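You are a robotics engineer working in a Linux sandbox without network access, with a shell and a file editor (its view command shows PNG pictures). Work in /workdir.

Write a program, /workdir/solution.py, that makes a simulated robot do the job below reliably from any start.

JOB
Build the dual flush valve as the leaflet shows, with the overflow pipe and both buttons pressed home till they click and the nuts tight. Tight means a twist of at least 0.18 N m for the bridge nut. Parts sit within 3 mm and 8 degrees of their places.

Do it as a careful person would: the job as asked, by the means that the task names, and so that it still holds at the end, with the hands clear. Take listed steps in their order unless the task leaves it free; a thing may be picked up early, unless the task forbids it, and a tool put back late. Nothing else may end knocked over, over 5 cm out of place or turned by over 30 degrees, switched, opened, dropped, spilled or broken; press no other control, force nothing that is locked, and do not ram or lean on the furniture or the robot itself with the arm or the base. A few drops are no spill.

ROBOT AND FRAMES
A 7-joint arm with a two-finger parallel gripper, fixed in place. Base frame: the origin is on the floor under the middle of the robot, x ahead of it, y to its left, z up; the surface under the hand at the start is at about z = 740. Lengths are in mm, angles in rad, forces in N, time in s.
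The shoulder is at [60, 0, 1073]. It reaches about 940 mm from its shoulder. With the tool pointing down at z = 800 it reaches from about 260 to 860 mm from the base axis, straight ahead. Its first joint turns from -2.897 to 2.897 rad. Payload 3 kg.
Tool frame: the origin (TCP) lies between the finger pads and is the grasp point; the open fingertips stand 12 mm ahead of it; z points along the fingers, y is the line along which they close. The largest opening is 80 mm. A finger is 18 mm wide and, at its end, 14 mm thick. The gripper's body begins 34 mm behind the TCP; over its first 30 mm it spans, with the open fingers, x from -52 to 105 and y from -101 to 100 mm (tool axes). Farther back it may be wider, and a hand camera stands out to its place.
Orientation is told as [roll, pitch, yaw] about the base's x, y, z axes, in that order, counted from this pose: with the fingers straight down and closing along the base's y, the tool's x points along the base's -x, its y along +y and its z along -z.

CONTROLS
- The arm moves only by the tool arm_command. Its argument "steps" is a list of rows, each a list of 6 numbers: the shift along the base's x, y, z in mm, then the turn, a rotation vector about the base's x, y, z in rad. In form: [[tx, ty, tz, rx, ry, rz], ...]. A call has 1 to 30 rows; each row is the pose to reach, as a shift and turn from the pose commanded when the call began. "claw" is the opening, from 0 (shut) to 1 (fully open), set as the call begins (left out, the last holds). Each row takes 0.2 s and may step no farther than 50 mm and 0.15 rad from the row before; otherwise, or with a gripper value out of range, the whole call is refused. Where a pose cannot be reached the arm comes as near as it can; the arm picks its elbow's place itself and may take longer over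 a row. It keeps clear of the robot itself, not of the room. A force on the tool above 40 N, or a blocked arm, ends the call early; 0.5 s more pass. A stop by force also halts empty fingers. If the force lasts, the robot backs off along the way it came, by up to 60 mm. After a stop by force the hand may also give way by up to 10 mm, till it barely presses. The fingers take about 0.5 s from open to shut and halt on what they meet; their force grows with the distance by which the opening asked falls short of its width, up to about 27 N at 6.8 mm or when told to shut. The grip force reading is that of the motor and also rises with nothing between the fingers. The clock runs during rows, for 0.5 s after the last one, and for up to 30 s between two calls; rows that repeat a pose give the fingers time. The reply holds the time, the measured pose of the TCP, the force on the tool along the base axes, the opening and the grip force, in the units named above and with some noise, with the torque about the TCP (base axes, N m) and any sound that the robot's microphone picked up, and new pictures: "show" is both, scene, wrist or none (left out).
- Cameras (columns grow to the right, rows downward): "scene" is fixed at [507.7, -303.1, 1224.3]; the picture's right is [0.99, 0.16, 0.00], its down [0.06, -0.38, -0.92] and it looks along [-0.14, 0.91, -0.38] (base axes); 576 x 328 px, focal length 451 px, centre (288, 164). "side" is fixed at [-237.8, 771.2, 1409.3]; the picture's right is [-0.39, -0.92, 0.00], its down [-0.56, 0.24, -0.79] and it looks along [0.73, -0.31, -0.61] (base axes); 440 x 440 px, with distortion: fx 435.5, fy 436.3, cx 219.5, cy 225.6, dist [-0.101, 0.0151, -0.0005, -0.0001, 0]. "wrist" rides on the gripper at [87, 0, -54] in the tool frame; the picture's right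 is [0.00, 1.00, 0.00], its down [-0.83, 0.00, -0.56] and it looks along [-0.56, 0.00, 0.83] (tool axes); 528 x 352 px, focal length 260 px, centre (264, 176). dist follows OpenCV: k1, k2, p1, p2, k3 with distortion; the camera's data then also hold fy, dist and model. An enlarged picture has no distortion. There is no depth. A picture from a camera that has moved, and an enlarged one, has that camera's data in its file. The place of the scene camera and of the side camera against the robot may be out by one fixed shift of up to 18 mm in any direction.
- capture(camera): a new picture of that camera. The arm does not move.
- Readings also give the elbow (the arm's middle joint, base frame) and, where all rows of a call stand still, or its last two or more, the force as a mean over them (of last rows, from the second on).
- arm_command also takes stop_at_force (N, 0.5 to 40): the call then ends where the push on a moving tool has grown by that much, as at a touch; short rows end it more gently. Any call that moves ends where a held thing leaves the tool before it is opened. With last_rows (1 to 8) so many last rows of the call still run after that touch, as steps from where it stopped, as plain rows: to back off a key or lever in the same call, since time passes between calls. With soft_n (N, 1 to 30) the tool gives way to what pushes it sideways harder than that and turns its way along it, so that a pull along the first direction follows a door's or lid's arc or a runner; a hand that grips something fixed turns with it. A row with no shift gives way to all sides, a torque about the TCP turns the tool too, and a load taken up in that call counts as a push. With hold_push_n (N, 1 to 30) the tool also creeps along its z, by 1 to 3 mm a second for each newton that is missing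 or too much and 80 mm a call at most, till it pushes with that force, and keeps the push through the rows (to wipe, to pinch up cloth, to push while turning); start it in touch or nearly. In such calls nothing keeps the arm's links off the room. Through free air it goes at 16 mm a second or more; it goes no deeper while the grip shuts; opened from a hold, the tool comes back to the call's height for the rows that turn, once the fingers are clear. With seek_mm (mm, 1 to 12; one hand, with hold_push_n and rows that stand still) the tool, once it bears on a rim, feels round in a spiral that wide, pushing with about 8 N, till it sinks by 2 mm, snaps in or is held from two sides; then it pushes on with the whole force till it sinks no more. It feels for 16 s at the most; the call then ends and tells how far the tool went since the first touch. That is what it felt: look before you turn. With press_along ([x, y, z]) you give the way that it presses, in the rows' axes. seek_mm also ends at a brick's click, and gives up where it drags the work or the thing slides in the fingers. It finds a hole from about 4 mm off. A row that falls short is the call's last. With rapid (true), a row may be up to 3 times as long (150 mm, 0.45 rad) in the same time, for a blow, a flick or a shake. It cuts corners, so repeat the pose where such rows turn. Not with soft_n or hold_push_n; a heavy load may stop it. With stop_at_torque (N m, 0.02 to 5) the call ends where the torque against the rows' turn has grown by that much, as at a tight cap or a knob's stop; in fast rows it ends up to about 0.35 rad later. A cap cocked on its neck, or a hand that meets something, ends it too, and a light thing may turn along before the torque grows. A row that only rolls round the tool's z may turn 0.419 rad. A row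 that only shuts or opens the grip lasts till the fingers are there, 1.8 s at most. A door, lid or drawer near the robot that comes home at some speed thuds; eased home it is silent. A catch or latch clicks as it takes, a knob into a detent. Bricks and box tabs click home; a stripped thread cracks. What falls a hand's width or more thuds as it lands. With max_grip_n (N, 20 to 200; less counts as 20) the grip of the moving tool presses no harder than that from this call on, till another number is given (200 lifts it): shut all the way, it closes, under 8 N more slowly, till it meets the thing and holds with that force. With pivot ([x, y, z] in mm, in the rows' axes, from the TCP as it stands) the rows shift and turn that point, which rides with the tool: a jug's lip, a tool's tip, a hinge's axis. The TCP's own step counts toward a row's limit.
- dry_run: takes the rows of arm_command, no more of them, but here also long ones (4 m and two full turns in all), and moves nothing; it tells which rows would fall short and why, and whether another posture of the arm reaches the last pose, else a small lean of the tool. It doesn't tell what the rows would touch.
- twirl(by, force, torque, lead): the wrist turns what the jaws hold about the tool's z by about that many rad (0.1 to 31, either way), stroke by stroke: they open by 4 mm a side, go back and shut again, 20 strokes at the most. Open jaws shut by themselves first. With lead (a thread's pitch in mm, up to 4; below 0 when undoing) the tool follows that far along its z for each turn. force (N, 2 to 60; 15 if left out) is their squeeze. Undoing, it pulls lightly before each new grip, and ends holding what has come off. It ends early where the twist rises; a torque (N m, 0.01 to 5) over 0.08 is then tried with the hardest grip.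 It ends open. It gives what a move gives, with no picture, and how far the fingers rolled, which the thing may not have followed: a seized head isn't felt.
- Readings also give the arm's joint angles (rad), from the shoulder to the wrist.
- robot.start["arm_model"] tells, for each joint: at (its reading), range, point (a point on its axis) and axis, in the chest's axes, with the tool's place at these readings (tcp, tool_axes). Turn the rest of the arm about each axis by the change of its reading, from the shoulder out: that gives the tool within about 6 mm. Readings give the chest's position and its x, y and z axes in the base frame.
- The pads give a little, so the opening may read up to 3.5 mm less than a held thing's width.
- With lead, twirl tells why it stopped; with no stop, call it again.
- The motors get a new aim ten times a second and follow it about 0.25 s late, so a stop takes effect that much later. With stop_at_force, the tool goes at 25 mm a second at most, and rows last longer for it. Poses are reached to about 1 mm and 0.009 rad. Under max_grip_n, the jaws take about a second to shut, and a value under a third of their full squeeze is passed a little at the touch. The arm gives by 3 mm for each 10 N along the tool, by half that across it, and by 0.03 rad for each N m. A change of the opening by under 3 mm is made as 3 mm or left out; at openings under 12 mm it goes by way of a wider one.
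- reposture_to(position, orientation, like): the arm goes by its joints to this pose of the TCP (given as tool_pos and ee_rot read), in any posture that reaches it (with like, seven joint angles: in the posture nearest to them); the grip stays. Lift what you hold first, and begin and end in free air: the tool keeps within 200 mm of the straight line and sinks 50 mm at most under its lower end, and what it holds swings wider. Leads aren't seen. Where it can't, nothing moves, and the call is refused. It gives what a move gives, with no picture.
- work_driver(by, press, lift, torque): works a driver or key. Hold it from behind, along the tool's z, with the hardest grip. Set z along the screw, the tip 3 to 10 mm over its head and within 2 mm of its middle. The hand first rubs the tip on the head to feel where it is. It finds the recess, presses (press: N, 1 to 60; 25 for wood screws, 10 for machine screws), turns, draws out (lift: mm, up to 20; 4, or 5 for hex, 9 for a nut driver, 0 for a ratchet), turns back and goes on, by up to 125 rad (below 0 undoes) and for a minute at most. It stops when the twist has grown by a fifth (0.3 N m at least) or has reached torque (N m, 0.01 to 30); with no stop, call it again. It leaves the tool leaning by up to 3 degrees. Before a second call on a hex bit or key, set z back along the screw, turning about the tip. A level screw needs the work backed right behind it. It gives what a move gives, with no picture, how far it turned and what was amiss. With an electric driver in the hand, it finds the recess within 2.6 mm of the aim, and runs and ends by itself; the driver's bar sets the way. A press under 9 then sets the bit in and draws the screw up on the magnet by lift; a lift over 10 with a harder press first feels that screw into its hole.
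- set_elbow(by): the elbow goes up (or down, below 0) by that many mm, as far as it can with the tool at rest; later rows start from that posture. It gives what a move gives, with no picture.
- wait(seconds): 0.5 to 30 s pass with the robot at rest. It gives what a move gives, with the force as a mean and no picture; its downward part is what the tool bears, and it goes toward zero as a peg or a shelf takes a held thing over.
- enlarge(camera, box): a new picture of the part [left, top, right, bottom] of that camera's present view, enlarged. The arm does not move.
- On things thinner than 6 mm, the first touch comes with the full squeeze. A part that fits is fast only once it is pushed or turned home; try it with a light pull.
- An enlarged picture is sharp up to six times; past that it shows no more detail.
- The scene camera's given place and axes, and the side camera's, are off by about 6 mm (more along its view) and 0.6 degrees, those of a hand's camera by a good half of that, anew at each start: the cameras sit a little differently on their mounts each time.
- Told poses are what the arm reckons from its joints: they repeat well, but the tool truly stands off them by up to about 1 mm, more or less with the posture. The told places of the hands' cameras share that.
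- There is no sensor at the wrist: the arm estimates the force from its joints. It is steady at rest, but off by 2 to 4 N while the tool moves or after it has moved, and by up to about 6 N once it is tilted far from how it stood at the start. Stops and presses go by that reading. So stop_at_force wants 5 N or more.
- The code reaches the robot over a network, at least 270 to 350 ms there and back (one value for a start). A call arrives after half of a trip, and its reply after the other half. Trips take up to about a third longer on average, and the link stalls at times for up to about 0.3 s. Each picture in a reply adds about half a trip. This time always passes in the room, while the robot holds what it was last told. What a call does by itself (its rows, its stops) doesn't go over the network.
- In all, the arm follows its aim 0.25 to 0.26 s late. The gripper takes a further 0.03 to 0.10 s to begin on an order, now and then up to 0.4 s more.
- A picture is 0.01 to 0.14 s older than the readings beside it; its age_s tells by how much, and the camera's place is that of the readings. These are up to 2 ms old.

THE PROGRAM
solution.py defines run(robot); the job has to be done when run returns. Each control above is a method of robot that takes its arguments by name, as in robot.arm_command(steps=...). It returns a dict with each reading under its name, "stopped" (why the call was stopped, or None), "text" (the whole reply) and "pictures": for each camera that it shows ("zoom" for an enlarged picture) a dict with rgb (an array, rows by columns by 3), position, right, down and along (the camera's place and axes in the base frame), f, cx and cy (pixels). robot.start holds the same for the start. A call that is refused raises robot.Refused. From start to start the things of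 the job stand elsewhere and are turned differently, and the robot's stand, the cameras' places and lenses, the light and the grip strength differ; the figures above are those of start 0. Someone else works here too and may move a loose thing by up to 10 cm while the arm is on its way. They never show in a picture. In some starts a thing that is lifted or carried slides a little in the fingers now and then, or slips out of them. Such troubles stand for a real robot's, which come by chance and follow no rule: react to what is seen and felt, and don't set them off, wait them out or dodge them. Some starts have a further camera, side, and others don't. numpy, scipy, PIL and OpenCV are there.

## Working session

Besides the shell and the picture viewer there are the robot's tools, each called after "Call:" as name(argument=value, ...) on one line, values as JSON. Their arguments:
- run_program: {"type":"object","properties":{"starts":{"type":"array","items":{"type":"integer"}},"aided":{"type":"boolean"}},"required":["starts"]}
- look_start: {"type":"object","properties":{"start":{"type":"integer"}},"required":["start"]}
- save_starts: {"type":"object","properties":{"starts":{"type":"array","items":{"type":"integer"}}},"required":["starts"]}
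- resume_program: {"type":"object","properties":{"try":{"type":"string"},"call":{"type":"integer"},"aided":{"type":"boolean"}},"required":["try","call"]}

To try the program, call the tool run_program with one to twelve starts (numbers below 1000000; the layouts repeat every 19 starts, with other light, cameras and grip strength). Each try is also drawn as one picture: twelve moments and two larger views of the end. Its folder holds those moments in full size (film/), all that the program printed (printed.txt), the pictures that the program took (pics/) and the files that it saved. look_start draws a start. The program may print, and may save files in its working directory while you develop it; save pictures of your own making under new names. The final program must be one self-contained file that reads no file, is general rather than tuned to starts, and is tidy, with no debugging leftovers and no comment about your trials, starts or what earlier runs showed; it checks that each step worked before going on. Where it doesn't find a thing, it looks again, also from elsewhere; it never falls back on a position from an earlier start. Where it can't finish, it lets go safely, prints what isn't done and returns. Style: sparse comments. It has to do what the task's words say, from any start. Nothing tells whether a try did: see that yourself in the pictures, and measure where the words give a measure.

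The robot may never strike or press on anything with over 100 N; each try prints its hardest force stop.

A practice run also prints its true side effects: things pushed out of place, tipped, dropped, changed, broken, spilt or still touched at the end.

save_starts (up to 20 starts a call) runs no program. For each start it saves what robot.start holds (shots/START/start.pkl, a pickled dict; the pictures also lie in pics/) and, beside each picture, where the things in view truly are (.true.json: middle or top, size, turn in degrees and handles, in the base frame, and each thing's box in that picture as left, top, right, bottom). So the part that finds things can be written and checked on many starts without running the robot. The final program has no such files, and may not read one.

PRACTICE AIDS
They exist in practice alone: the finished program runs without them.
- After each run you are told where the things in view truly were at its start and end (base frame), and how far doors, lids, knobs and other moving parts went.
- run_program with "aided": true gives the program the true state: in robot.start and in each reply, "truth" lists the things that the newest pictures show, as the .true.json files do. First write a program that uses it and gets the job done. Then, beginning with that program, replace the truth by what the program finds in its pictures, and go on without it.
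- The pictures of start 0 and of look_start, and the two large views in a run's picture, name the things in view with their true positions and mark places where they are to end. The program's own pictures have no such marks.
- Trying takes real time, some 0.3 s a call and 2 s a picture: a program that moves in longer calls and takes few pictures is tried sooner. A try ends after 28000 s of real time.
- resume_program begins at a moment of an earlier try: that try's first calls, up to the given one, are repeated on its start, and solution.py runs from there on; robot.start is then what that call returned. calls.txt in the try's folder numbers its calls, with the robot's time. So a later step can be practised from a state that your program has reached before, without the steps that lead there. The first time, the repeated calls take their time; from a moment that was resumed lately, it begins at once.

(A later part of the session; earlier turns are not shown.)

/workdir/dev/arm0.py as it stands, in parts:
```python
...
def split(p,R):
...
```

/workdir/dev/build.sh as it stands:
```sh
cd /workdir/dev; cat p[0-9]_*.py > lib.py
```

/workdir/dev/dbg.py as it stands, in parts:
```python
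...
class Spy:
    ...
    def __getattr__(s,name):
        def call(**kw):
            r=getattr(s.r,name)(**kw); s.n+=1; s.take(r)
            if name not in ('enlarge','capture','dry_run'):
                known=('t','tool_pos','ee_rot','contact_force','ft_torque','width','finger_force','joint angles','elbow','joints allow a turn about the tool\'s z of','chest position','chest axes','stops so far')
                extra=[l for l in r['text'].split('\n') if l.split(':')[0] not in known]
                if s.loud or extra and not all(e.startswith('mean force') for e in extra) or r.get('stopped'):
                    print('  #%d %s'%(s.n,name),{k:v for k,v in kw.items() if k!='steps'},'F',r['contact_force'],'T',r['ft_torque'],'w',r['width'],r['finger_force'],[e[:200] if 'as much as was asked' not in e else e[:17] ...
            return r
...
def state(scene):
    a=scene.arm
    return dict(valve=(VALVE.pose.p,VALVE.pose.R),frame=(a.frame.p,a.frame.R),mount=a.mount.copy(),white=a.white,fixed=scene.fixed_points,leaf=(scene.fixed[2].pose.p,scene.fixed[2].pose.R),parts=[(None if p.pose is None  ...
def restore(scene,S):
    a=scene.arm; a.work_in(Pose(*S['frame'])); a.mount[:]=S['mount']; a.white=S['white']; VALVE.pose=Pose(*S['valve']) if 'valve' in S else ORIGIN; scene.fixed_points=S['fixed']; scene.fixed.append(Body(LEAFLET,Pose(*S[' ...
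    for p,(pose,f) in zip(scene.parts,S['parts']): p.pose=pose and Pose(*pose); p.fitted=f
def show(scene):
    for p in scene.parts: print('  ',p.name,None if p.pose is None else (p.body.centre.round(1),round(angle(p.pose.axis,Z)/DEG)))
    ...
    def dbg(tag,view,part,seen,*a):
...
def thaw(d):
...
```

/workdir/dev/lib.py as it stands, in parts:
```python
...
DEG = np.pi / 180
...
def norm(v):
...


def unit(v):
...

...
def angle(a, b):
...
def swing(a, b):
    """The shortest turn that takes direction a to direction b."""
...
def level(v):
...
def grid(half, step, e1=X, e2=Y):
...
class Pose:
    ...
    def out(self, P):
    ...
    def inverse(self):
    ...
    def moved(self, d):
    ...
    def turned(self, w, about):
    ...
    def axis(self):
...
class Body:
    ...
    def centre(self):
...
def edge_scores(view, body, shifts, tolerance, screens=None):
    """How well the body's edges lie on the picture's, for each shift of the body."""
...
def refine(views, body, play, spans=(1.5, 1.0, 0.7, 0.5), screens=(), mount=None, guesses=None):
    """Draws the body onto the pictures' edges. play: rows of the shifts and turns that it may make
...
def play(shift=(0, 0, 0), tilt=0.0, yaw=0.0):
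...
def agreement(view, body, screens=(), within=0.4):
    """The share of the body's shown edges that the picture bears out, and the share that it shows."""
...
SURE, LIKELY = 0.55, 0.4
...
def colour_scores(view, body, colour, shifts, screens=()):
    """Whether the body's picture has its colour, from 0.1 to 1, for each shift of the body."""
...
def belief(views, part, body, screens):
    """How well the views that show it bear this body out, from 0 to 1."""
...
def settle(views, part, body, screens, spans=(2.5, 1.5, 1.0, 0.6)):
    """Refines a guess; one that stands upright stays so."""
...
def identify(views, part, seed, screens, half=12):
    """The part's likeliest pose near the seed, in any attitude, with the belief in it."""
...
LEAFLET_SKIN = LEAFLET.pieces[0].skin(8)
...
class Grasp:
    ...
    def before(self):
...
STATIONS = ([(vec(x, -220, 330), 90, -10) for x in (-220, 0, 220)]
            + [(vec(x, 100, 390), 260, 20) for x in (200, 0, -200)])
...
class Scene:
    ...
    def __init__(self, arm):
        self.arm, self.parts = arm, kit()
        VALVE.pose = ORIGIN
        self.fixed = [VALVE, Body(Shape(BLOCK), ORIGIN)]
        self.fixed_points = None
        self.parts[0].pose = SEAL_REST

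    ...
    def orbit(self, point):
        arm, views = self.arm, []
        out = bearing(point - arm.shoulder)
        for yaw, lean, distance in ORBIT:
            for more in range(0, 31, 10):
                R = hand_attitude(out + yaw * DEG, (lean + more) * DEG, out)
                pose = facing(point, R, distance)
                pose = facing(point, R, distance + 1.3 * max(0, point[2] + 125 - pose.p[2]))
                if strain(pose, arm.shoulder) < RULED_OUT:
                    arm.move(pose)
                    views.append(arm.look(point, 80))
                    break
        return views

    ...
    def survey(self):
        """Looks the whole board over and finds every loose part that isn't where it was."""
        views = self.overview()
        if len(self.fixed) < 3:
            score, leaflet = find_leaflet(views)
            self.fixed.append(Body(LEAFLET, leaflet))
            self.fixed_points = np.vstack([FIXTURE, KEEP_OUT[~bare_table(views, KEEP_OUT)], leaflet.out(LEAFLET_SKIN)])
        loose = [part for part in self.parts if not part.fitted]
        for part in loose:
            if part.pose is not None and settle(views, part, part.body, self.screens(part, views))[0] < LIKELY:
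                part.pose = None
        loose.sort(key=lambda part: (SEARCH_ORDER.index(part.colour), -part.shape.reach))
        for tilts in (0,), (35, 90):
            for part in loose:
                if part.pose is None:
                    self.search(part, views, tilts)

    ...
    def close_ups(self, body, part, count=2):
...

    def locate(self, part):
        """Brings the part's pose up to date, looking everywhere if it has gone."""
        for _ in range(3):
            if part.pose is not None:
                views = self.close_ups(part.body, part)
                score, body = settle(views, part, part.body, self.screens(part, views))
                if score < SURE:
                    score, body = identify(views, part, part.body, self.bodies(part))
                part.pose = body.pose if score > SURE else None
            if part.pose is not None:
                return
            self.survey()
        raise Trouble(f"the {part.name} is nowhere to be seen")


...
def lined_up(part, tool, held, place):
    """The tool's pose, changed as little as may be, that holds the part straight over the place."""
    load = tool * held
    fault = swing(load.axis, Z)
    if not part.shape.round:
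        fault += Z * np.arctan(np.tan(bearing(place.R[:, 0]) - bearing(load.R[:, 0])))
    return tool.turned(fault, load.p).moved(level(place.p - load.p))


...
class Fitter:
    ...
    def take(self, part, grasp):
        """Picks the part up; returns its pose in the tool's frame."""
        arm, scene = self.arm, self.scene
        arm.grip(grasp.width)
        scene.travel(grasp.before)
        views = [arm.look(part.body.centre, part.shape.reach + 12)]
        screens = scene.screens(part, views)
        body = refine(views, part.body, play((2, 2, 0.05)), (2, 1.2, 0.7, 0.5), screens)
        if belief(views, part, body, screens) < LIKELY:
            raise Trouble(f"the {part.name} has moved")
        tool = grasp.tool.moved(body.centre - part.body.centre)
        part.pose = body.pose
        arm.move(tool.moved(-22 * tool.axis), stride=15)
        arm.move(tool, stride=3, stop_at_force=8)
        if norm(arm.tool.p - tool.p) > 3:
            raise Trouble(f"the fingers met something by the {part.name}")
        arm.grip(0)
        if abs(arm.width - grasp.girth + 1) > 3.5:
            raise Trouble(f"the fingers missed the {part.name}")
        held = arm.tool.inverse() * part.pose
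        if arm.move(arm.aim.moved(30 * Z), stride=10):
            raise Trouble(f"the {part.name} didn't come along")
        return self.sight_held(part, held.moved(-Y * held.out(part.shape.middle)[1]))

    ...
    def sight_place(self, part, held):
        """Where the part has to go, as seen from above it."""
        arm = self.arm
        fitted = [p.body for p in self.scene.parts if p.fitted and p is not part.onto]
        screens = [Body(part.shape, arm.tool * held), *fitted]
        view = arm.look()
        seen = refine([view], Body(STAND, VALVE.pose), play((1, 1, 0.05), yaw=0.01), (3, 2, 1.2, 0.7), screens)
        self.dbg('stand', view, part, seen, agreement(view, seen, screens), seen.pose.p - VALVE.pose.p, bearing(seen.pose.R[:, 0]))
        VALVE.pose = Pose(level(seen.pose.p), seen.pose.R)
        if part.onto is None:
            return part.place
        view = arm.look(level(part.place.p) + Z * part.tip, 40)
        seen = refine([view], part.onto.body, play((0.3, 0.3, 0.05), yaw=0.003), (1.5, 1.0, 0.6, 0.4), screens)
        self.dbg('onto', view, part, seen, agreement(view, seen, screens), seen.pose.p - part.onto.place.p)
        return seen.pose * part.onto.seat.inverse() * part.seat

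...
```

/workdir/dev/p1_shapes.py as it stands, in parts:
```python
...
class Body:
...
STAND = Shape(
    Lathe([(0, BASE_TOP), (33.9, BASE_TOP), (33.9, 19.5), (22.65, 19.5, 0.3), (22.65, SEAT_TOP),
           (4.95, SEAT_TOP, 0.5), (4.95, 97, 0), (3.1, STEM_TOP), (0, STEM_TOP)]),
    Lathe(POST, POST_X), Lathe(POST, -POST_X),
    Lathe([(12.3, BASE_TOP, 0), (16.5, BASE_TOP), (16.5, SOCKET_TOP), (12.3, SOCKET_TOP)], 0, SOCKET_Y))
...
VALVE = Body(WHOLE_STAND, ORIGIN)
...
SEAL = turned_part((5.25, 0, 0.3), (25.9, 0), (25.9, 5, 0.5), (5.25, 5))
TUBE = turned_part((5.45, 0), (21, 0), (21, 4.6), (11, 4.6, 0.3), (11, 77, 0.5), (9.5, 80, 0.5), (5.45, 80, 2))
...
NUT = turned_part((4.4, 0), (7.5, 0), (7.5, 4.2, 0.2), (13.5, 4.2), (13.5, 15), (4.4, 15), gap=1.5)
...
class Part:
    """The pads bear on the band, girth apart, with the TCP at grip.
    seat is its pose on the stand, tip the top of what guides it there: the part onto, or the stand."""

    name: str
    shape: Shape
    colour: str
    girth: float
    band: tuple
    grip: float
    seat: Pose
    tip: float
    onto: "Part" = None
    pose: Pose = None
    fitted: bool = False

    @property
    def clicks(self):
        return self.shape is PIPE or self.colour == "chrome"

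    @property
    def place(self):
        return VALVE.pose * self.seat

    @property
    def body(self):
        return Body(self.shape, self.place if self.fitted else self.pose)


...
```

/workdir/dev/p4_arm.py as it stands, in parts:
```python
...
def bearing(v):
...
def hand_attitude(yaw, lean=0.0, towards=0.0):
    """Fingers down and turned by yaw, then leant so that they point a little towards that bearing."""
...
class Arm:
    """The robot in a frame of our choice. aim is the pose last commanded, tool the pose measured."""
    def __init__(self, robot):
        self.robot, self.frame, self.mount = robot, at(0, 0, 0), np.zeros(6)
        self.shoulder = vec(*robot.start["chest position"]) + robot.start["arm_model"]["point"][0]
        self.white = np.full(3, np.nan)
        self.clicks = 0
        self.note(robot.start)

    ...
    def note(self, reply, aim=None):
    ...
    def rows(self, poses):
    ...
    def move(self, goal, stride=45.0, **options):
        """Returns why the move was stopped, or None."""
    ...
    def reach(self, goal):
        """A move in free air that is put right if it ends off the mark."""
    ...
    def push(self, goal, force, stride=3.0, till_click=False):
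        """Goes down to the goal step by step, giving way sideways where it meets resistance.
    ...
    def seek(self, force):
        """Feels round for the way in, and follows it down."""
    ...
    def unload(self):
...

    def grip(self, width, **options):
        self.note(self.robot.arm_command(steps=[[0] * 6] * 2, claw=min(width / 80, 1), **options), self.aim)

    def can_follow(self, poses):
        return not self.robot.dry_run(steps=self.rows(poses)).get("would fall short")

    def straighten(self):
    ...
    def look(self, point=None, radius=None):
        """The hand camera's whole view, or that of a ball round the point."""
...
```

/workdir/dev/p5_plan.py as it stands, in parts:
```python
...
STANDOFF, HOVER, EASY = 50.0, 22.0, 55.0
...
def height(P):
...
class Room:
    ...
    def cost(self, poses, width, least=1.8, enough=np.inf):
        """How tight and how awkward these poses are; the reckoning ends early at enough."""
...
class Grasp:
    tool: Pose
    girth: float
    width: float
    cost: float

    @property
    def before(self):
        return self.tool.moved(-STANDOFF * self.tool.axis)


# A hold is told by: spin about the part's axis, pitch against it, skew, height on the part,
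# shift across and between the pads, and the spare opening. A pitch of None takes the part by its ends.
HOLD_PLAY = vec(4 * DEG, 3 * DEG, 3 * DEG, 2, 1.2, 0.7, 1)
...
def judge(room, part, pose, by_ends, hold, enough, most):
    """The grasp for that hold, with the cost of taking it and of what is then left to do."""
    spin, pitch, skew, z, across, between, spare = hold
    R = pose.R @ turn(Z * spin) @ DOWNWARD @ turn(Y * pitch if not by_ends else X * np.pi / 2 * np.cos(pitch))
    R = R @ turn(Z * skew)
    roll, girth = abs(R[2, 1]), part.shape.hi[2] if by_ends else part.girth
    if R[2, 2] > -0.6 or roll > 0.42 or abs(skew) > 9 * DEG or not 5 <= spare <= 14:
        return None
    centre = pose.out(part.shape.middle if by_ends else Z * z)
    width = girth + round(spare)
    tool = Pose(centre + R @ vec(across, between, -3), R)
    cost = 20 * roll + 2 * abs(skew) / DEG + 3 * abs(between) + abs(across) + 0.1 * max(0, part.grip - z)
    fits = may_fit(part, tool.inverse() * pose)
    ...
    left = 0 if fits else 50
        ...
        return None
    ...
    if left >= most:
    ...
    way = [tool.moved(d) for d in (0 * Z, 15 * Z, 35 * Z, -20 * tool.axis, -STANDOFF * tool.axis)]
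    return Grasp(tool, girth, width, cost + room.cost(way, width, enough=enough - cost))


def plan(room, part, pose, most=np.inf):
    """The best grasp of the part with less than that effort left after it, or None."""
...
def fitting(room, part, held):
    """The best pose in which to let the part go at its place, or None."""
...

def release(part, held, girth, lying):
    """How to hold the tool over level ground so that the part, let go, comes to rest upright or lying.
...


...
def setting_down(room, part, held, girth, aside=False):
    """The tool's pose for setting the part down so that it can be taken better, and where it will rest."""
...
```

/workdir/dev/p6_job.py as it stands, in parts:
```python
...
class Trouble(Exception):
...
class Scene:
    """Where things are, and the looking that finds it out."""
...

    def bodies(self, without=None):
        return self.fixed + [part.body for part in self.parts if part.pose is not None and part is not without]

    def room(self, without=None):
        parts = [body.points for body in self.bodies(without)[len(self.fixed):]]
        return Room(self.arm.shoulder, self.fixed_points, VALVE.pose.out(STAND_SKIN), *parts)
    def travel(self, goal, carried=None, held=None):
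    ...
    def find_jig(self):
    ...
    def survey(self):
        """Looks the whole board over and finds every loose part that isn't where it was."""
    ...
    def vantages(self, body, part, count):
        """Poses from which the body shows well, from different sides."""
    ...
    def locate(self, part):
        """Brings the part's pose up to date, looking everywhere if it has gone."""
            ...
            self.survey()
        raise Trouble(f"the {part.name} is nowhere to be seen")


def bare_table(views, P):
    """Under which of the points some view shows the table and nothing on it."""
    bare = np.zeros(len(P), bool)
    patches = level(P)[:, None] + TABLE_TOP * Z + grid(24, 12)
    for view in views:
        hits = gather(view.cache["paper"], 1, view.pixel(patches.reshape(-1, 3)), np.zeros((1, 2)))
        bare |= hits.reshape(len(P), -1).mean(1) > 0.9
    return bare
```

Call:
resume_program(try="022_start8", call=540, aided=true)

```text
start 8: the program ran to its end; ended at 999 s after 111 calls; force stops 0; side effects: flush nut0 is still touched; picture: runs/023_start8/film.png
truly, at the start (base frame, mm): flush seal middle [331.0, 628.0, 761.0], turned -45.0 degrees; lift tube middle [252.0, 693.0, 789.0], turned 158.0 degrees; ballast ring middle [257.0, 500.0, 754.0], turned 138.0 degrees; large float middle [190.0, 583.0, 762.0], turned -69.0 degrees; small float middle [238.0, 429.0, 759.0], turned -155.0 degrees; valve bridge middle [388.0, 333.0, 755.0], turned -48.0 degrees; green push rod middle [557.0, 453.0, 777.0], turned -28.0 degrees; blue push rod middle [629.0, 293.0, 777.0], turned -34.0 degrees; overflow pipe middle [190.0, 677.0, 801.0], turned -45.0 degrees; bridge nut middle [298.0, 558.0, 756.0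], turned 77.0 degrees; small flush button middle [399.0, 399.0, 756.0], turned -153.0 degrees; bridge nut middle [511.0, 271.0, 756.0], turned 137.0 degrees; large flush button middle [453.0, 363.0, 756.0], turned -9.0 degrees; apricot towel middle [676.0, 130.0, 759.0], its own corners [[551.0, 133.0, 747.0], [684.0, 6.0, 747.0], [800.0, 140.0, 792.0], [683.0, 268.0, 747.0]], 30% lying open; towel basket middle [681.0, 136.0, 757.0], turned -45.0 degrees; flush valve board middle [370.0, 469.0, 758.0], turned -45.0 degrees
truly, at the end (base frame, mm): flush seal middle [409.0, 508.0, 781.0], turned -37.0 degrees; lift tube middle [409.0, 508.0, 824.0], turned -153.0 degrees; ballast ring middle [409.0, 509.0, 794.0], turned 128.0 degrees; large float middle [409.0, 508.0, 813.0], turned -81.0 degrees; small float middle [409.0, 508.0, 836.0], turned -144.0 degrees; valve bridge middle [408.0, 509.0, 890.0], turned -45.0 degrees; green push rod middle [557.0, 453.0, 777.0], turned -28.0 degrees; blue push rod middle [629.0, 293.0, 777.0], turned -34.0 degrees; overflow pipe middle [445.0, 545.0, 818.0], turned -100.0 degrees; bridge nut middle [369.0, 547.0, 903.0], turned 63.0 degrees; small flush button middle [399.0, 399.0, 756.0], turned -153.0 degrees; bridge nut middle [511.0, 271.0, 756.0], turned 137.0 degrees; large flush button middle [453.0, 363.0, 756.0], turned -9.0 degrees; flush valve stand middle [417.0, 516.0, 831.0], turned -45.0 degrees; flush valve board middle [370.0, 469.0, 758.0], turned -45.0 degrees; flush valve leaflet middle [629.0, 626.0, 873.0], turned -42.0 degrees
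{'stopped': 'the twist at the wrist rose to the torque asked for', 't': 866.0, 'tool_pos': [368.8, 546.8, 909.3], 'ee_rot': [0.002, -0.009, 2.002], 'contact_force': [0.8, 0.7, -1.0], 'mean force': [0.77, 0.72, -0.91], 'ft_torque': [-0.11, 0.1, -0.12], 'width': 41.7, 'finger_force': 0.1, 'joint angles': [0.761, 0.452, 0.316, 1.909, -0.18, 0.803, -0.831], 'elbow': [194.1, 161.9, 1323.0], 'chest position': [0.1, -0.1, 1073.0], 'chest axes': [[1.0, 0.0, 0.0], [0.0, 1.0, 0.0], [0.0, 0.0, 1.0]], 'fingers rolled': 2.862, 'strokes': 4}
open yaw 2.002 Tz -0.116 +- 0.005 41.7 [{'yaw': 71.0}, {'yaw': 137.0}, {'yaw': -45.0}]
shut yaw 2.003 Tz -0.070 +- 0.077 26.5 [{'yaw': 71.0}, {'yaw': 137.0}, {'yaw': -45.0}]
0 yaw 1.981 Tz -0.028 +- 0.045 26.5 [{'yaw': 70.0}, {'yaw': 137.0}, {'yaw': -45.0}]
1 yaw 1.963 Tz -0.024 +- 0.062 26.5 [{'yaw': 69.0}, {'yaw': 137.0}, {'yaw': -45.0}]
2 yaw 1.939 Tz -0.030 +- 0.129 26.5 [{'yaw': 68.0}, {'yaw': 137.0}, {'yaw': -45.0}]
3 yaw 1.922 Tz 0.004 +- 0.089 26.5 [{'yaw': 67.0}, {'yaw': 137.0}, {'yaw': -45.0}]
4 yaw 1.899 Tz 0.110 +- 0.072 26.5 [{'yaw': 66.0}, {'yaw': 137.0}, {'yaw': -45.0}]
5 yaw 1.883 Tz 0.124 +- 0.082 26.5 [{'yaw': 65.0}, {'yaw': 137.0}, {'yaw': -45.0}]
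6 yaw 1.86 Tz 0.196 +- 0.038 26.5 [{'yaw': 64.0}, {'yaw': 137.0}, {'yaw': -45.0}]
7 yaw 1.843 Tz 0.186 +- 0.067 26.5 [{'yaw': 64.0}, {'yaw': 137.0}, {'yaw': -45.0}]
8 yaw 1.822 Tz 0.084 +- 0.055 26.9 [{'yaw': 63.0}, {'yaw': 137.0}, {'yaw': -45.0}]
9 yaw 1.721 Tz 0.208 +- 0.046 26.9 [{'yaw': 63.0}, {'yaw': 137.0}, {'yaw': -45.0}]
10 yaw 1.616 Tz 0.208 +- 0.052 27.3 [{'yaw': 62.0}, {'yaw': 137.0}, {'yaw': -45.0}]
11 yaw 1.517 Tz 0.054 +- 0.037 26.9 [{'yaw': 62.0}, {'yaw': 137.0}, {'yaw': -45.0}]
12 yaw 1.417 Tz -0.034 +- 0.053 26.5 [{'yaw': 63.0}, {'yaw': 137.0}, {'yaw': -45.0}]
13 yaw 1.32 Tz 0.118 +- 0.134 26.5 [{'yaw': 63.0}, {'yaw': 137.0}, {'yaw': -45.0}]
```

```bash
cd /workdir; cat > solution.py <<'EOF'
import numpy as np
def run(robot):
    def nut(r): return [t['yaw'] for t in r.get('truth') or [] if 'nut' in t['name'] or 'stand' in t['name']][::2]
    def read(tag,n=8):
        R=[robot.wait(seconds=0.5) for _ in range(n)]; T=np.array([r['ft_torque'][2] for r in R]); c=robot.capture(camera='scene')
        print(tag,'yaw',R[-1]['ee_rot'][2],'Tz %.2f +- %.2f'%(T.mean(),T.std()),R[-1]['width'],nut(c))
    def turn(a):
        r=robot.arm_command(steps=[[0,0,0,0,0,a]])
        if r.get('heard'): print(r['heard'])
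    def grip(w): robot.arm_command(steps=[[0]*6]*3,claw=w/80)
    read('open',2)
    for rep in range(3):
        grip(0); read('shut')
        for k in range(5 if rep else 4): turn(-0.04); read(k)
        grip(36); read('open',2)
    grip(0); read('shut')
    for k in range(8): turn(0.04); read('undo %d'%k)
    grip(36); read('open',2)
    for tq in (0.27,0.27,0.35,0.5):
        r=robot.twirl(by=3,force=15,torque=tq,lead=0.01); print(tq,r['fingers rolled'],r['strokes'],r['stopped'],r.get('heard')); read('after',2)
EOF
```

```text
(no output)
```

Call:
resume_program(try="022_start8", call=540, aided=true)

```text
start 8: the program ran to its end; ended at 1300 s after 295 calls; force stops 0; side effects: none; picture: runs/024_start8/film.png
truly, at the start (base frame, mm): flush seal middle [331.0, 628.0, 761.0], turned -45.0 degrees; lift tube middle [252.0, 693.0, 789.0], turned 158.0 degrees; ballast ring middle [257.0, 500.0, 754.0], turned 138.0 degrees; large float middle [190.0, 583.0, 762.0], turned -69.0 degrees; small float middle [238.0, 429.0, 759.0], turned -155.0 degrees; valve bridge middle [388.0, 333.0, 755.0], turned -48.0 degrees; green push rod middle [557.0, 453.0, 777.0], turned -28.0 degrees; blue push rod middle [629.0, 293.0, 777.0], turned -34.0 degrees; overflow pipe middle [190.0, 677.0, 801.0], turned -45.0 degrees; bridge nut middle [298.0, 558.0, 756.0], turned 77.0 degrees; small flush button middle [399.0, 399.0, 756.0], turned -153.0 degrees; bridge nut middle [511.0, 271.0, 756.0], turned 137.0 degrees; large flush button middle [453.0, 363.0, 756.0], turned -9.0 degrees; apricot towel middle [676.0, 130.0, 759.0], its own corners [[551.0, 133.0, 747.0], [684.0, 6.0, 747.0], [800.0, 140.0, 792.0], [683.0, 268.0, 747.0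]], 30% lying open; towel basket middle [681.0, 136.0, 757.0], turned -45.0 degrees; flush valve board middle [370.0, 469.0, 758.0], turned -45.0 degrees
truly, at the end (base frame, mm): flush seal middle [409.0, 508.0, 781.0], turned -37.0 degrees; lift tube middle [408.0, 508.0, 824.0], turned -153.0 degrees; ballast ring middle [409.0, 509.0, 794.0], turned 129.0 degrees; large float middle [409.0, 508.0, 813.0], turned -81.0 degrees; small float middle [408.0, 508.0, 836.0], turned -143.0 degrees; valve bridge middle [408.0, 509.0, 890.0], turned -44.0 degrees; green push rod middle [557.0, 452.0, 777.0], turned -28.0 degrees; blue push rod middle [629.0, 293.0, 777.0], turned -34.0 degrees; overflow pipe middle [445.0, 544.0, 818.0], turned -100.0 degrees; bridge nut middle [369.0, 547.0, 903.0], turned 69.0 degrees; small flush button middle [399.0, 399.0, 756.0], turned -153.0 degrees; bridge nut middle [511.0, 271.0, 756.0], turned 137.0 degrees; large flush button middle [453.0, 363.0, 756.0], turned -9.0 degrees; flush valve stand middle [417.0, 516.0, 831.0], turned -45.0 degrees; flush valve board middle [370.0, 469.0, 758.0], turned -45.0 degrees; flush valve leaflet middle [629.0, 626.0, 873.0], turned -42.0 degrees
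open yaw 2.002 Tz -0.12 +- 0.00 41.7 [71.0, -45.0]
shut yaw 2.003 Tz -0.01 +- 0.06 26.5 [71.0, -45.0]
0 yaw 1.96 Tz -0.01 +- 0.11 26.5 [69.0, -45.0]
1 yaw 1.922 Tz 0.01 +- 0.07 26.5 [67.0, -45.0]
2 yaw 1.881 Tz 0.15 +- 0.09 26.5 [65.0, -45.0]
3 yaw 1.841 Tz 0.14 +- 0.10 26.9 [64.0, -45.0]
open yaw 1.841 Tz -0.03 +- 0.00 35.9 [64.0, -45.0]
shut yaw 1.845 Tz 0.06 +- 0.07 26.5 [64.0, -45.0]
0 yaw 1.805 Tz 0.03 +- 0.07 26.9 [63.0, -45.0]
1 yaw 1.764 Tz 0.21 +- 0.08 26.9 [63.0, -45.0]
2 yaw 1.721 Tz 0.18 +- 0.09 26.9 [62.0, -45.0]
3 yaw 1.684 Tz 0.10 +- 0.06 27.3 [62.0, -45.0]
4 yaw 1.642 Tz 0.22 +- 0.09 27.3 [62.0, -45.0]
open yaw 1.642 Tz 0.16 +- 0.00 36.3 [62.0, -45.0]
shut yaw 1.642 Tz 0.18 +- 0.06 27.3 [62.0, -45.0]
0 yaw 1.599 Tz -0.00 +- 0.08 27.3 [62.0, -45.0]
1 yaw 1.559 Tz 0.12 +- 0.10 27.3 [62.0, -45.0]
2 yaw 1.518 Tz -0.04 +- 0.09 27.3 [62.0, -45.0]
3 yaw 1.48 Tz -0.06 +- 0.07 26.9 [62.0, -45.0]
4 yaw 1.436 Tz -0.03 +- 0.06 26.9 [63.0, -45.0]
open yaw 1.436 Tz 0.04 +- 0.01 35.9 [63.0, -45.0]
shut yaw 1.433 Tz -0.06 +- 0.07 26.9 [63.0, -45.0]
undo 0 yaw 1.475 Tz -0.03 +- 0.07 26.5 [66.0, -45.0]
undo 1 yaw 1.517 Tz -0.13 +- 0.08 26.5 [70.0, -45.0]
undo 2 yaw 1.555 Tz -0.12 +- 0.07 26.5 [72.0, -45.0]
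undo 3 yaw 1.594 Tz -0.09 +- 0.07 26.5 [75.0, -45.0]
undo 4 yaw 1.634 Tz 0.06 +- 0.09 26.5 [77.0, -45.0]
undo 5 yaw 1.681 Tz 0.04 +- 0.04 26.5 [80.0, -45.0]
undo 6 yaw 1.716 Tz -0.03 +- 0.05 26.5 [82.0, -45.0]
undo 7 yaw 1.76 Tz 0.11 +- 0.05 26.5 [85.0, -45.0]
open yaw 1.76 Tz 0.12 +- 0.00 36.7 [85.0, -45.0]
0.27 0.192 2 the twist at the wrist rose to the torque asked for None
after yaw 1.522 Tz -0.10 +- 0.00 41.7 [73.0, -45.0]
0.27 0.017 2 the twist at the wrist rose to the torque asked for None
after yaw 1.498 Tz -0.04 +- 0.01 41.7 [71.0, -45.0]
0.35 3.002 4 None None
after yaw -0.464 Tz 0.20 +- 0.00 41.3 [70.0, -45.0]
0.5 3.002 3 None None
after yaw -0.333 Tz -0.05 +- 0.00 63.6 [69.0, -45.0]
```

```bash
cd /workdir/dev; ls ../runs/022_start8/pics | head -8; ls ../runs/022_start8/pics | wc -l; du -sh ../runs; df -h /workdir | tail -1
python3 - <<'EOF'
s=open('p1_shapes.py').read()
s=s.replace('''    pose: Pose = None
    fitted: bool = False
''','''    pose: Pose = None
    fitted: bool = False
    lift: float = 0.0
    locked: bool = False
    done: bool = False
''')
s=s.replace('''    seat is its pose on the stand, tip the top of what guides it there: the part onto, or the stand."""''','''    seat is its pose on the stand, tip the top of what guides it there: the part onto, or the stand.
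    Once fitted it is on that guide, lift above its seat; locked means clicked home or tight."""''')
s=s.replace('''    @property
    def place(self):''','''    @property
    def proud(self):
        """How high it rests above its seat till it is pressed or screwed home."""
        return 8.0 if self.shape is NUT else 3.0 * self.clicks

    @property
    def place(self):''')
s=s.replace("self.place if self.fitted else self.pose","self.place.moved(Z * self.lift) if self.fitted else self.pose")
open('p1_shapes.py','w').write(s)

s=open('p5_plan.py').read()
s=s.replace('''    width: float
    cost: float
''','''    width: float
    direct: bool
    cost: float
''')
s=s.replace("Grasp(tool, girth, width, cost + room.cost","Grasp(tool, girth, width, left == 0, cost + room.cost")
s=s.replace('''def release(part''','''def from_above(room, point, width):
    """The best pose with the fingers straight down at the point."""
    poses = [Pose(point, hand_attitude(yaw)) for yaw in np.arange(0, 360, 10) * DEG]
    return min(poses, key=lambda pose: room.cost([pose.moved(Z * z) for z in (0, 20, 40)], width, 1.2))


def release(part''')
open('p5_plan.py','w').write(s)

s=open('p4_arm.py').read()
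s=s.replace("        self.clicks = 0\n","        self.clicks, self.shut = 0, False\n")
s=s.replace('''    def grip(self, width, **options):
        self.note(self.robot.arm_command(steps=[[0] * 6] * 2, claw=min(width / 80, 1), **options), self.aim)

    def can_follow(self, poses):
        return not self.robot.dry_run(steps=self.rows(poses)).get("would fall short")
''','''    def grip(self, width):
        self.shut = width == 0
        self.note(self.robot.arm_command(steps=[[0] * 6] * 2, claw=min(width / 80, 1)), self.aim)

    def pause(self):
        self.note(self.robot.wait(seconds=1), self.aim)

    def twirl(self, by, torque):
        """Returns whether the twist rose to that torque."""
        self.shut = False
        reply = self.note(self.robot.twirl(by=by, force=15, torque=torque, lead=float(np.copysign(2, by))))
        return "rose to the torque" in str(reply["stopped"])
''')
open('p4_arm.py','w').write(s)

s=open('p6_job.py').read()
s=s.replace('''    def bodies(self, without=None):
        return self.fixed + [part.body for part in self.parts if part.pose is not None and part is not without]

    def room(self, without=None):
        parts = [body.points for body in self.bodies(without)[len(self.fixed):]]''','''    def bodies(self, *without):
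        return self.fixed + [part.body for part in self.parts if part.pose is not None and part not in without]

    def room(self, *without):
        parts = [body.points for body in self.bodies(*without)[len(self.fixed):]]''')
s=s.replace('''        raise Trouble(f"the {part.name} is nowhere to be seen")

''','''        raise Trouble(f"the {part.name} is nowhere to be seen")

    def track_stand(self, views, screens, wide):
        """Brings the stand's pose up to date; wide lets it have moved far."""
        stand, shifts = Body(STAND, VALVE.pose), grid(16, 2)
        best = 0.0, stand
        for yaw in np.arange(-15, 16, 3) * DEG if wide else ():
            guess = Body(STAND, VALVE.pose.turned(Z * yaw, VALVE.pose.p))
            scores = sum(edge_scores(view, guess, shifts, 2, screens) for view in views)
            if scores.max() > best[0]:
                best = scores.max(), Body(STAND, guess.pose.moved(shifts[scores.argmax()]))
        fits = [refine(views, guess, play((1, 1, 0.05), yaw=0.01), (3, 2, 1.2, 0.7), screens)
                for guess in (stand, best[1])[:1 + wide]]
        shares = [np.mean([agreement(view, fit, screens)[0] for view in views]) for fit in fits]
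        if max(shares) < 0.3:
            raise Trouble("the stand doesn't show where it was")
        pose = fits[np.argmax(shares)].pose
        VALVE.pose = Pose(level(pose.p), pose.R)

    def find_on_stand(self, part):
        """The part as it is seen on its guide, or None."""
        arm, whole, close = self.arm, [], []
        for pose in self.vantages(part.body, part, 4):
            self.travel(pose)
            whole.append(arm.look(VALVE.centre, 105))
            close.append(arm.look(part.body.centre, part.shape.reach + 22))
            if len(whole) > 1:
                self.track_stand(whole, [other.body for other in self.parts if other.fitted], True)
                score, body = on_guide(whole + close, part, self.screens(part, close))
                if score > (SURE if len(whole) < 4 else LIKELY):
                    return body
        return None


def on_guide(views, part, screens):
    """The part's likeliest pose along its guide, with the belief in it."""
    lifts = np.arange(-1, part.tip + 3 - part.seat.p[2], 0.5)
    seated, shifts = Body(part.shape, part.place), np.outer(lifts, Z)
    scores = sum(edge_scores(view, seated, shifts, 1) * colour_scores(view, seated, part.colour, shifts)
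                 for view in views)
    guesses = [part.body.pose]
    for _ in range(3):
        guesses.append(part.place.moved(shifts[scores.argmax()]))
        scores[abs(lifts - lifts[scores.argmax()]) < 3] = 0
    fits = [refine(views, Body(part.shape, pose), play((0.4, 0.4, 1.5), 0.01, 0.003), screens=screens)
            for pose in guesses]
    fits.append(refine(views, Body(part.shape, part.place.moved(shifts[-10])), play((2, 2, 3), 0.2, 0.003),
                       (4, 3, 2, 1.2, 0.7), screens))
    return max(((belief(views, part, fit, screens), fit) for fit in fits), key=lambda option: option[0])

''')
open('p6_job.py','w').write(s)
EOF
cat > p7_work.py <<'EOF'


TIGHT, TIGHT_ENOUGH = 0.27, 0.21
SEATED = 2.6


@dataclass
class Load:
    """What the hand holds, how it was taken, and its pose in the tool's frame."""

    part: Part
    grasp: Grasp
    held: Pose

    def raised(self, tool, z):
        """The tool's pose with the part's foot at that height."""
        return tool.moved(Z * (z - (tool * self.held).p[2]))

    def lined_up(self, tool, place):
        """The tool's pose, changed as little as may be, that holds the part straight over the place."""
        pose = tool * self.held
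        fault = swing(pose.axis, Z)
        if not self.part.shape.round:
            fault += Z * np.arctan(np.tan(bearing(place.R[:, 0]) - bearing(pose.R[:, 0])))
        return tool.turned(fault, pose.p).moved(level(place.p - pose.p))


def in_hand(view, tool, body):
    """The held body as the view shows it, and the agreement. Between the pads it may sag and swing."""
    y = tool.R[:, 1]
    sag = unit((Z @ y) * y - Z)
    shifts = [np.r_[d, 0, 0, 0] for d in (1.5 * sag, 0.7 * y)]
    turns = [np.r_[np.cross(w, body.centre - tool.p), w] for w in (0.02 * y, 0.01 * np.cross(y, sag))]
    best = -1.0, body
    for pitch, drop in product((0, 0.1, -0.1, 0.2, -0.2), (0, 3, 6, -3, 9)):
        guess = Body(body.shape, body.pose.turned(y * pitch, tool.p).moved(sag * drop))
        fit = refine([view], guess, np.array(shifts + turns), (2, 1.2, 0.7, 0.4, 0.3))
        share = agreement(view, fit)[0] - 0.1 * bool(pitch or drop)
        best = max(best, (share, fit), key=lambda option: option[0])
        if best[0] > SURE and drop == 9:
            break
    return best


class Fitter:
    def __init__(self, robot):
        self.arm = Arm(robot)
        self.scene = Scene(self.arm)
        self.load = None

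    def build(self):
        self.scene.find_jig()
        self.scene.survey()
        for part in self.scene.parts:
            self.fit(part)

    def fit(self, part):
        setbacks = 0
        for _ in range(16):
            try:
                self.secure(part) if part.fitted else self.bring(part)
            except Trouble as trouble:
                setbacks += 1
                if setbacks > 7:
                    raise
                print(f"Setback: {trouble}.")
                self.let_go()
                if not part.fitted:
                    self.scene.survey()
            if part.done:
                return
        raise Trouble(f"the {part.name} won't go home")

    def bring(self, part):
        """Takes the part to its place, or else to where it can be taken better."""
        scene = self.scene
        scene.locate(part)
        grasp = plan(scene.room(part), part, part.pose)
        if grasp is None:
            return self.make_room(part)
        self.take(part, grasp)
        tool = fitting(scene.room(part), part, self.load.held) if grasp.direct else None
        self.set_down() if tool is None else self.put_on(tool)

    def make_room(self, part):
        scene = self.scene
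        others = [other for other in scene.parts if other.pose is not None and not other.fitted and other is not part]
        for other in sorted(others, key=lambda other: norm(other.body.centre - part.body.centre))[:4]:
            if plan(scene.room(part, other), part, part.pose):
                scene.locate(other)
                grasp = plan(scene.room(other), other, other.pose)
                if grasp is not None:
                    self.take(other, grasp)
                    return self.set_down(aside=True)
        raise Trouble(f"the fingers can't get at the {part.name}")

    def take(self, part, grasp):
        arm, scene = self.arm, self.scene
        arm.grip(grasp.width)
        scene.travel(grasp.before)
        views = [arm.look(part.body.centre, part.shape.reach + 12)]
        screens = scene.screens(part, views)
        body = refine(views, part.body, play((2, 2, 0.05)), (2, 1.2, 0.7, 0.5), screens)
        if belief(views, part, body, screens) < 0.3:
            raise Trouble(f"the {part.name} isn't where it was")
        grasp.tool = grasp.tool.moved(body.centre - part.body.centre)
        part.pose = body.pose
        arm.move(grasp.tool.moved(-22 * grasp.tool.axis), stride=15)
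        arm.move(grasp.tool, stride=3, stop_at_force=8)
        if norm(arm.tool.p - grasp.tool.p) > 3:
            raise Trouble(f"the fingers met something by the {part.name}")
        arm.grip(0)
        if abs(arm.width - grasp.girth + 1) > 3.5:
            raise Trouble(f"the fingers missed the {part.name}")
        held = arm.tool.inverse() * part.pose
        self.load = Load(part, grasp, held.moved(-Y * held.out(part.shape.middle)[1]))
        if arm.move(arm.aim.moved(30 * Z), stride=10):
            raise Trouble(f"the {part.name} didn't come along")
        self.sight_load()

    def holding(self):
        return self.load is not None and abs(self.arm.width - self.load.grasp.girth + 1) < 4

    def sight_load(self):
        arm, load = self.arm, self.load
        body = Body(load.part.shape, arm.tool * load.held)
        share, body = in_hand(arm.look(body.centre, body.shape.reach + 12), arm.tool, body)
        if share < 0.3 or not self.holding():
            raise Trouble(f"the {load.part.name} isn't in the fingers as it was")
        load.held = arm.tool.inverse() * body.pose

    def sight_place(self, part):
        """Where the part has to go, as seen from above it."""
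        arm = self.arm
        screens = [other.body for other in self.scene.parts if other.fitted and other is not part.onto]
        if self.load:
            screens.append(Body(part.shape, arm.tool * self.load.held))
        self.scene.track_stand([arm.look()], screens, False)
        if part.onto is None:
            return part.place
        view = arm.look(level(part.place.p) + Z * part.tip, 40)
        seen = refine([view], part.onto.body, play((0.3, 0.3, 0.05), yaw=0.003), (1.5, 1.0, 0.6, 0.4), screens)
        return seen.pose * part.onto.seat.inverse() * part.seat

    def set_down(self, aside=False):
        load = self.load
        way = setting_down(self.scene.room(load.part), load.part, load.held, load.grasp.girth, aside)
        if way is None:
            raise Trouble(f"there is no place for the {load.part.name}")
        self.put_down(way[0])
        load.part.pose = way[1]

    def put_down(self, tool):
        arm, load = self.arm, self.load
        self.scene.travel(tool.moved(20 * Z), load.part, load.held)
        arm.move(tool.moved(-1.5 * Z), stride=2, stop_at_force=6)
        arm.unload()
        self.let_go(put_back=False)

    def let_go(self, put_back=True):
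        """Opens the hand, after putting back what it still holds, and draws it clear."""
        arm = self.arm
        arm.pause()
        if put_back and self.holding() and not self.load.part.fitted:
            with suppress(Trouble):
                return self.put_down(self.load.grasp.tool)
        self.load = None
        if arm.shut:
            arm.grip(arm.width + 9)
        arm.move(arm.aim.moved(40 * Z), stride=20)

    def put_on(self, tool):
        arm, load = self.arm, self.load
        part, clicks = load.part, arm.clicks
        for _ in range(3):
            self.scene.travel(load.raised(tool, part.tip + HOVER), part, load.held)
            self.sight_load()
            tool = load.lined_up(tool, self.sight_place(part))
            if self.enter(tool):
                break
        else:
            self.scene.travel(load.raised(tool, part.tip + HOVER), part, load.held)
            raise Trouble(f"the {part.name} doesn't go on")
        part.fitted, part.lift = True, part.proud
        goal = arm.aim.moved(Z * min(0, tool.p[2] - arm.aim.p[2]))
        if part.clicks:
            arm.push(goal.moved(-3 * Z), 27, till_click=True)
        elif part.shape is TUBE:
            arm.push(goal.moved(-2 * Z), 33)
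        elif part.shape is not NUT:
            arm.push(goal, 36 if part.shape is SEAL else 7)
        part.locked = part.clicks and arm.clicks > clicks
        if part.shape is SEAL:
            part.lift = (arm.tool * load.held).p[2] - part.seat.p[2]
        arm.unload()
        self.let_go()

    def enter(self, tool):
        """Starts the part on its guide; returns whether it is on, or has left the fingers over it."""
        arm, load = self.arm, self.load
        part = load.part
        goal = load.raised(tool, max(part.tip - 12, part.seat.p[2] + part.proud))
        force = 30 if part.shape is SEAL else 7
        arm.reach(load.raised(tool, part.tip + 4))
        if self.holding():
            arm.push(goal, force)
        if self.holding() and arm.tool.p[2] > goal.p[2] + 2.5:
            arm.unload()
            arm.seek(force)
        if not self.holding():
            part.fitted = True
            raise Trouble(f"the {part.name} has left the fingers")
        return arm.tool.p[2] < goal.p[2] + 2.5

    def secure(self, part):
        """Looks at the part on the stand, and does what is still needed."""
        body = self.scene.find_on_stand(part)
        if body is None:
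            part.fitted, part.pose = False, None
            raise Trouble(f"the {part.name} isn't on the stand")
        part.lift = body.pose.p[2] - part.seat.p[2]
        started = body.pose.p[2] < part.tip - 3 and angle(body.pose.axis, Z) < 8 * DEG
        needs_lock = part.clicks or part.shape is NUT
        if started and (part.shape is SEAL or part.lift < SEATED and part.locked == needs_lock):
            part.done = True
            part.lift = 0.0
        elif started and part.shape is NUT:
            self.tighten(part)
        elif started and (part.clicks or part.shape is TUBE):
            self.press(part)
        else:
            part.fitted, part.pose = False, body.pose

    def hover_over(self, part, height, width):
        """Brings the empty hand over the fitted part; returns the tool's pose for that height above its foot."""
        arm, scene = self.arm, self.scene
        tool = from_above(scene.room(part), part.place.p + Z * height, width)
        arm.grip(width)
        scene.travel(tool.moved(Z * (part.lift + 35)))
        return tool.moved(level(self.sight_place(part).p - tool.p) + Z * part.lift)

    def press(self, part):
        """Presses the part home with the shut fingertips."""
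        arm, clicks = self.arm, self.arm.clicks
        tool = self.hover_over(part, part.shape.hi[2] + 12, 0)
        arm.reach(tool.moved(5 * Z))
        there = arm.push(tool.moved(-Z * (part.lift + 3)), 36, stride=2, till_click=True)
        part.locked = part.clicks and (arm.clicks > clicks or not there and part.lift < 1.8)
        arm.move(tool.moved(35 * Z))

    def tighten(self, part):
        arm = self.arm
        tool = self.hover_over(part, part.grip, part.girth + 12)
        arm.reach(tool.moved(16 * Z))
        arm.move(tool, stride=3, stop_at_force=8)
        if norm(arm.tool.p - tool.p) > 3:
            raise Trouble(f"the fingers met something by the {part.name}")
        down = part.seat.p[2] + part.grip + 1.5
        for _ in range(6):
            was_down = arm.tool.p[2] < down
            if arm.twirl(6 if was_down else 20, TIGHT):
                part.locked = True
                arm.twirl(0.5, TIGHT)
            elif was_down:
                part.locked = arm.twirl(2, TIGHT_ENOUGH)
            if part.locked or arm.tool.p[2] < down - 4:
                break
        arm.move(arm.aim.moved(40 * Z), stride=20)


def run(robot):
    fitter = Fitter(robot)
    try:
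        fitter.build()
    except (Trouble, robot.Refused) as trouble:
        print(f"Stopped: {trouble}.")
        with suppress(Trouble, robot.Refused):
            fitter.let_go()
    undone = [part.name for part in fitter.scene.parts if not part.done]
    print(f"Not in place: {', '.join(undone)}." if undone else "The valve is built.")
EOF
sh build.sh; python3 -c "import lib"
```

```text
556_zoom.json
556_zoom.png
560_zoom.json
560_zoom.png
562_zoom.json
562_zoom.png
566_zoom.json
566_zoom.png
94
1.4G	../runs
/dev/vda        252G  2.9G   79G   4% /
```

```bash
cd /workdir/dev; python3 - <<'EOF'
s=open('p6_job.py').read()
s=s.replace('''        return self.fixed + [part.body for part in self.parts if part.pose is not None and part not in without]
''','''        return self.fixed + [part.body for part in self.parts if (part.fitted or part.pose) and part not in without]

    def fitted(self, *without):
        return [part.body for part in self.parts if part.fitted and part not in without]
''')
s=s.replace('''        self.fixed_points = None
''','''        self.fixed_points, self.surveys = None, 0
''')
s=s.replace('''        arm, views = self.arm, []
        for spot, yaw, lean in STATIONS:
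            out = bearing(spot - arm.shoulder)
''','''        arm, views = self.arm, []
        aside = (0, 1, -1)[self.surveys % 3]
        self.surveys += 1
        for spot, yaw, lean in STATIONS:
            spot, yaw = spot + 60 * aside * X, yaw + 15 * aside
            out = bearing(spot - arm.shoulder)
''')
s=s.replace('''leaflet.out(LEAFLET_SKIN)])
        loose = [part for part in self.parts if not part.fitted]
        for part in loose:
            if part.pose is not None and settle(views, part, part.body, self.screens(part, views))[0] < LIKELY:
                part.pose = None
''','''leaflet.out(LEAFLET_SKIN)])
        else:
            self.track_stand(views, self.fitted(), True)
        loose = [part for part in self.parts if not part.fitted]
        for part in loose:
            if part.pose is not None and settle(views, part, part.body, self.screens(part, views))[0] < LIKELY:
                self.look_again(part)
''')
a=s.index('    def locate'); b=s.index('    def track_stand')
s=s[:a]+'''    def look_again(self, part):
        views = self.close_ups(part.body, part)
        score, body = settle(views, part, part.body, self.screens(part, views))
        if score < SURE:
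            score, body = identify(views, part, part.body, self.bodies(part))
        part.pose = body.pose if score > SURE else None

    def locate(self, part):
        """Brings the part's pose up to date, looking everywhere if it has gone."""
        for last in False, False, True:
            if part.pose is not None:
                self.look_again(part)
            if part.pose is not None or last:
                return
            self.survey()

'''+s[b:]
s=s.replace("self.track_stand(whole, [other.body for other in self.parts if other.fitted], True)","self.track_stand(whole, self.fitted(), True)")
open('p6_job.py','w').write(s)

s=open('p7_work.py').read()
s=s.replace('''        scene.locate(part)
        grasp = plan(scene.room(part), part, part.pose)
''','''        scene.locate(part)
        if part.pose is None:
            # The stand is the one place left to look.
            part.fitted = True
            raise Trouble(f"the {part.name} is nowhere to be seen")
        grasp = plan(scene.room(part), part, part.pose)
''')
s=s.replace('''                scene.locate(other)
                grasp = plan(scene.room(other), other, other.pose)
''','''                scene.locate(other)
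                grasp = other.pose and plan(scene.room(other), other, other.pose)
''')
s=s.replace("screens = [other.body for other in self.scene.parts if other.fitted and other is not part.onto]","screens = self.scene.fitted(part.onto)")
s=s.replace('''        arm = self.arm
        arm.pause()
        if put_back and self.holding() and not self.load.part.fitted:
            with suppress(Trouble):
                return self.put_down(self.load.grasp.tool)
''','''        arm, load = self.arm, self.load
        arm.pause()
        if put_back and load and not load.part.fitted:
            if self.holding():
                with suppress(Trouble):
                    return self.put_down(load.grasp.tool)
            load.part.fitted = norm(level((arm.tool * load.held).p - load.part.place.p)) < 15
''')
s=s.replace('''        if not self.holding():
            part.fitted = True
            raise''','''        if not self.holding():
            raise''')
s=s.replace('"""Starts the part on its guide; returns whether it is on, or has left the fingers over it."""','"""Starts the part on its guide; returns whether it is on."""')
s=s.replace('''        down = part.seat.p[2] + part.grip + 1.5
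''','''        if part.locked:
            # It has seized above the bridge: undo it and start it again.
            arm.twirl(-5, TIGHT)
            part.locked = False
        down = part.seat.p[2] + part.grip + 1.5
''')
open('p7_work.py','w').write(s)
EOF
sh build.sh; cat >> dbg.py <<'EOF'

def trace(robot):
    """Logs the library's steps to log.txt; keeps views and states."""
    import builtins, os
    out=open('log.txt','w',buffering=1); t0=time.time(); L=dict(views=[],states={},marks=[])
    def log(*a): builtins.print(*a,file=out)
    globals()['print']=log
    def both(*a): builtins.print(*a); log(*a)
    lib.print=both
    def wrap(owner,name,before=None,after=None):
        f=getattr(owner,name)
        def g(*a,**k):
            if before: before(*a,**k)
            r=f(*a,**k)
            if after: after(r,*a,**k)
            return r
        setattr(owner,name,g)
    def head(tag):
        def h(f,*a,**k):
            log('== %s %s #%d t%.0f real%.0f'%(tag,getattr(a[0],'name','') if a else '',robot.n,robot.t,time.time()-t0))
            sc=getattr(f,'scene',f)
            if len(sc.fixed)>2 and tag in('bring','secure','survey'): pickle.dump(state(sc),open('state%d.pkl'%robot.n,'wb'))
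        return h
    for n in 'bring secure press tighten make_room set_down'.split(): wrap(Fitter,n,head(n))
    wrap(Scene,'survey',head('survey'),lambda r,sc:log('  missing',[p.name for p in sc.parts if not p.fitted and p.pose is None],'tilted',[(p.name,round(angle(p.pose.axis,Z)/DEG)) for p in sc.parts if not p.fitted and p.pose and p.pose.axis[2]<.999]))
    wrap(Scene,'find_jig',None,lambda r,sc:log('jig',sc.arm.frame.p,sc.arm.mount))
    wrap(Scene,'look_again',None,lambda r,sc,p:log('  again',p.name,p.pose and (p.body.centre.round(1),round(angle(p.pose.axis,Z)/DEG))))
    wrap(Fitter,'take',lambda f,p,g:log('  take lean%.0f pitch%.0f cost%.0f w%.0f'%(angle(g.tool.axis,-Z)/DEG,angle(g.tool.axis,-p.pose.axis)/DEG,g.cost,g.width),g.direct))
    wrap(lib,'in_hand',None,lambda r,v,t,b:log('  held %.2f'%r[0],(r[1].pose.p-b.pose.p)@t.R,(r[1].pose.axis-b.pose.axis)@t.R))
    wrap(Scene,'track_stand',None,lambda r,sc,v,s,w:log('  stand',np.round([agreement(x,Body(STAND,VALVE.pose),s)[0] for x in v],2),VALVE.pose.p[:2],'%.3f'%bearing(VALVE.pose.R[:,0])))
    wrap(lib,'on_guide',None,lambda r,v,p,s:log('  guide %.2f'%r[0],r[1].pose.p-p.place.p,'tilt %.0f'%(angle(r[1].pose.axis,Z)/DEG)))
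    wrap(Arm,'push',None,lambda r,a,g,f,**k:log('  push',f,r,a.tool.p-g.p,a.force))
    wrap(Arm,'seek',None,lambda r,a,f:log('  seek',a.tool.p))
    wrap(Arm,'twirl',None,lambda r,a,by,tq:log('  twirl',by,tq,r,a.tool.p))
    def kept(v,a,pic):
        d={k:x for k,x in v.__dict__.items() if k not in('cache','rgb','free')}; d.update(n=robot.n,tool=(a.tool.p,a.tool.R),width=a.width,rgb=cv2.imencode('.png',v.rgb)[1],free=cv2.imencode('.png',v.free)[1]); pickle.dump(d,vf); vf.flush()
    vf=open('views.pkl','wb'); wrap(Arm,'view',None,kept)
def views_of(run):
    out={}
    with open(run+'/views.pkl','rb') as f:
        while True:
            try: d=pickle.load(f)
            except EOFError: return out
            d['rgb']=cv2.imdecode(d['rgb'],-1); d['free']=cv2.imdecode(d['free'],-1); out[d['n']]=thaw(d)
EOF
python3 - <<'EOF'
s=open('/workdir/dev/dbg.py').read()
s=s.replace("p.fitted) for p in scene.parts])","p.fitted) for p in scene.parts],more=[(p.lift,p.locked,p.done) for p in scene.parts],surveys=scene.surveys)")
s=s.replace("p.pose=pose and Pose(*pose); p.fitted=f\n","p.pose=pose and Pose(*pose); p.fitted=p.done=f\n    for p,m in zip(scene.parts,S.get('more',())): p.lift,p.locked,p.done=m\n    scene.surveys=S.get('surveys',1)\n")
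s=s.replace("not all(e.startswith('mean force') for e in extra)","not all(e.startswith(('mean force','fingers rolled','strokes')) for e in extra)")
open('/workdir/dev/dbg.py','w').write(s)
EOF
cat > drv.py <<'EOF'
import sys; sys.path.insert(0,'/workdir/dev')
import dbg, lib
def run(robot):
    robot=dbg.Spy(robot); dbg.trace(robot); lib.run(robot)
EOF
cp drv.py ../solution.py; python3 -m pyflakes lib.py 2>/dev/null
```

```text
(no output)
```

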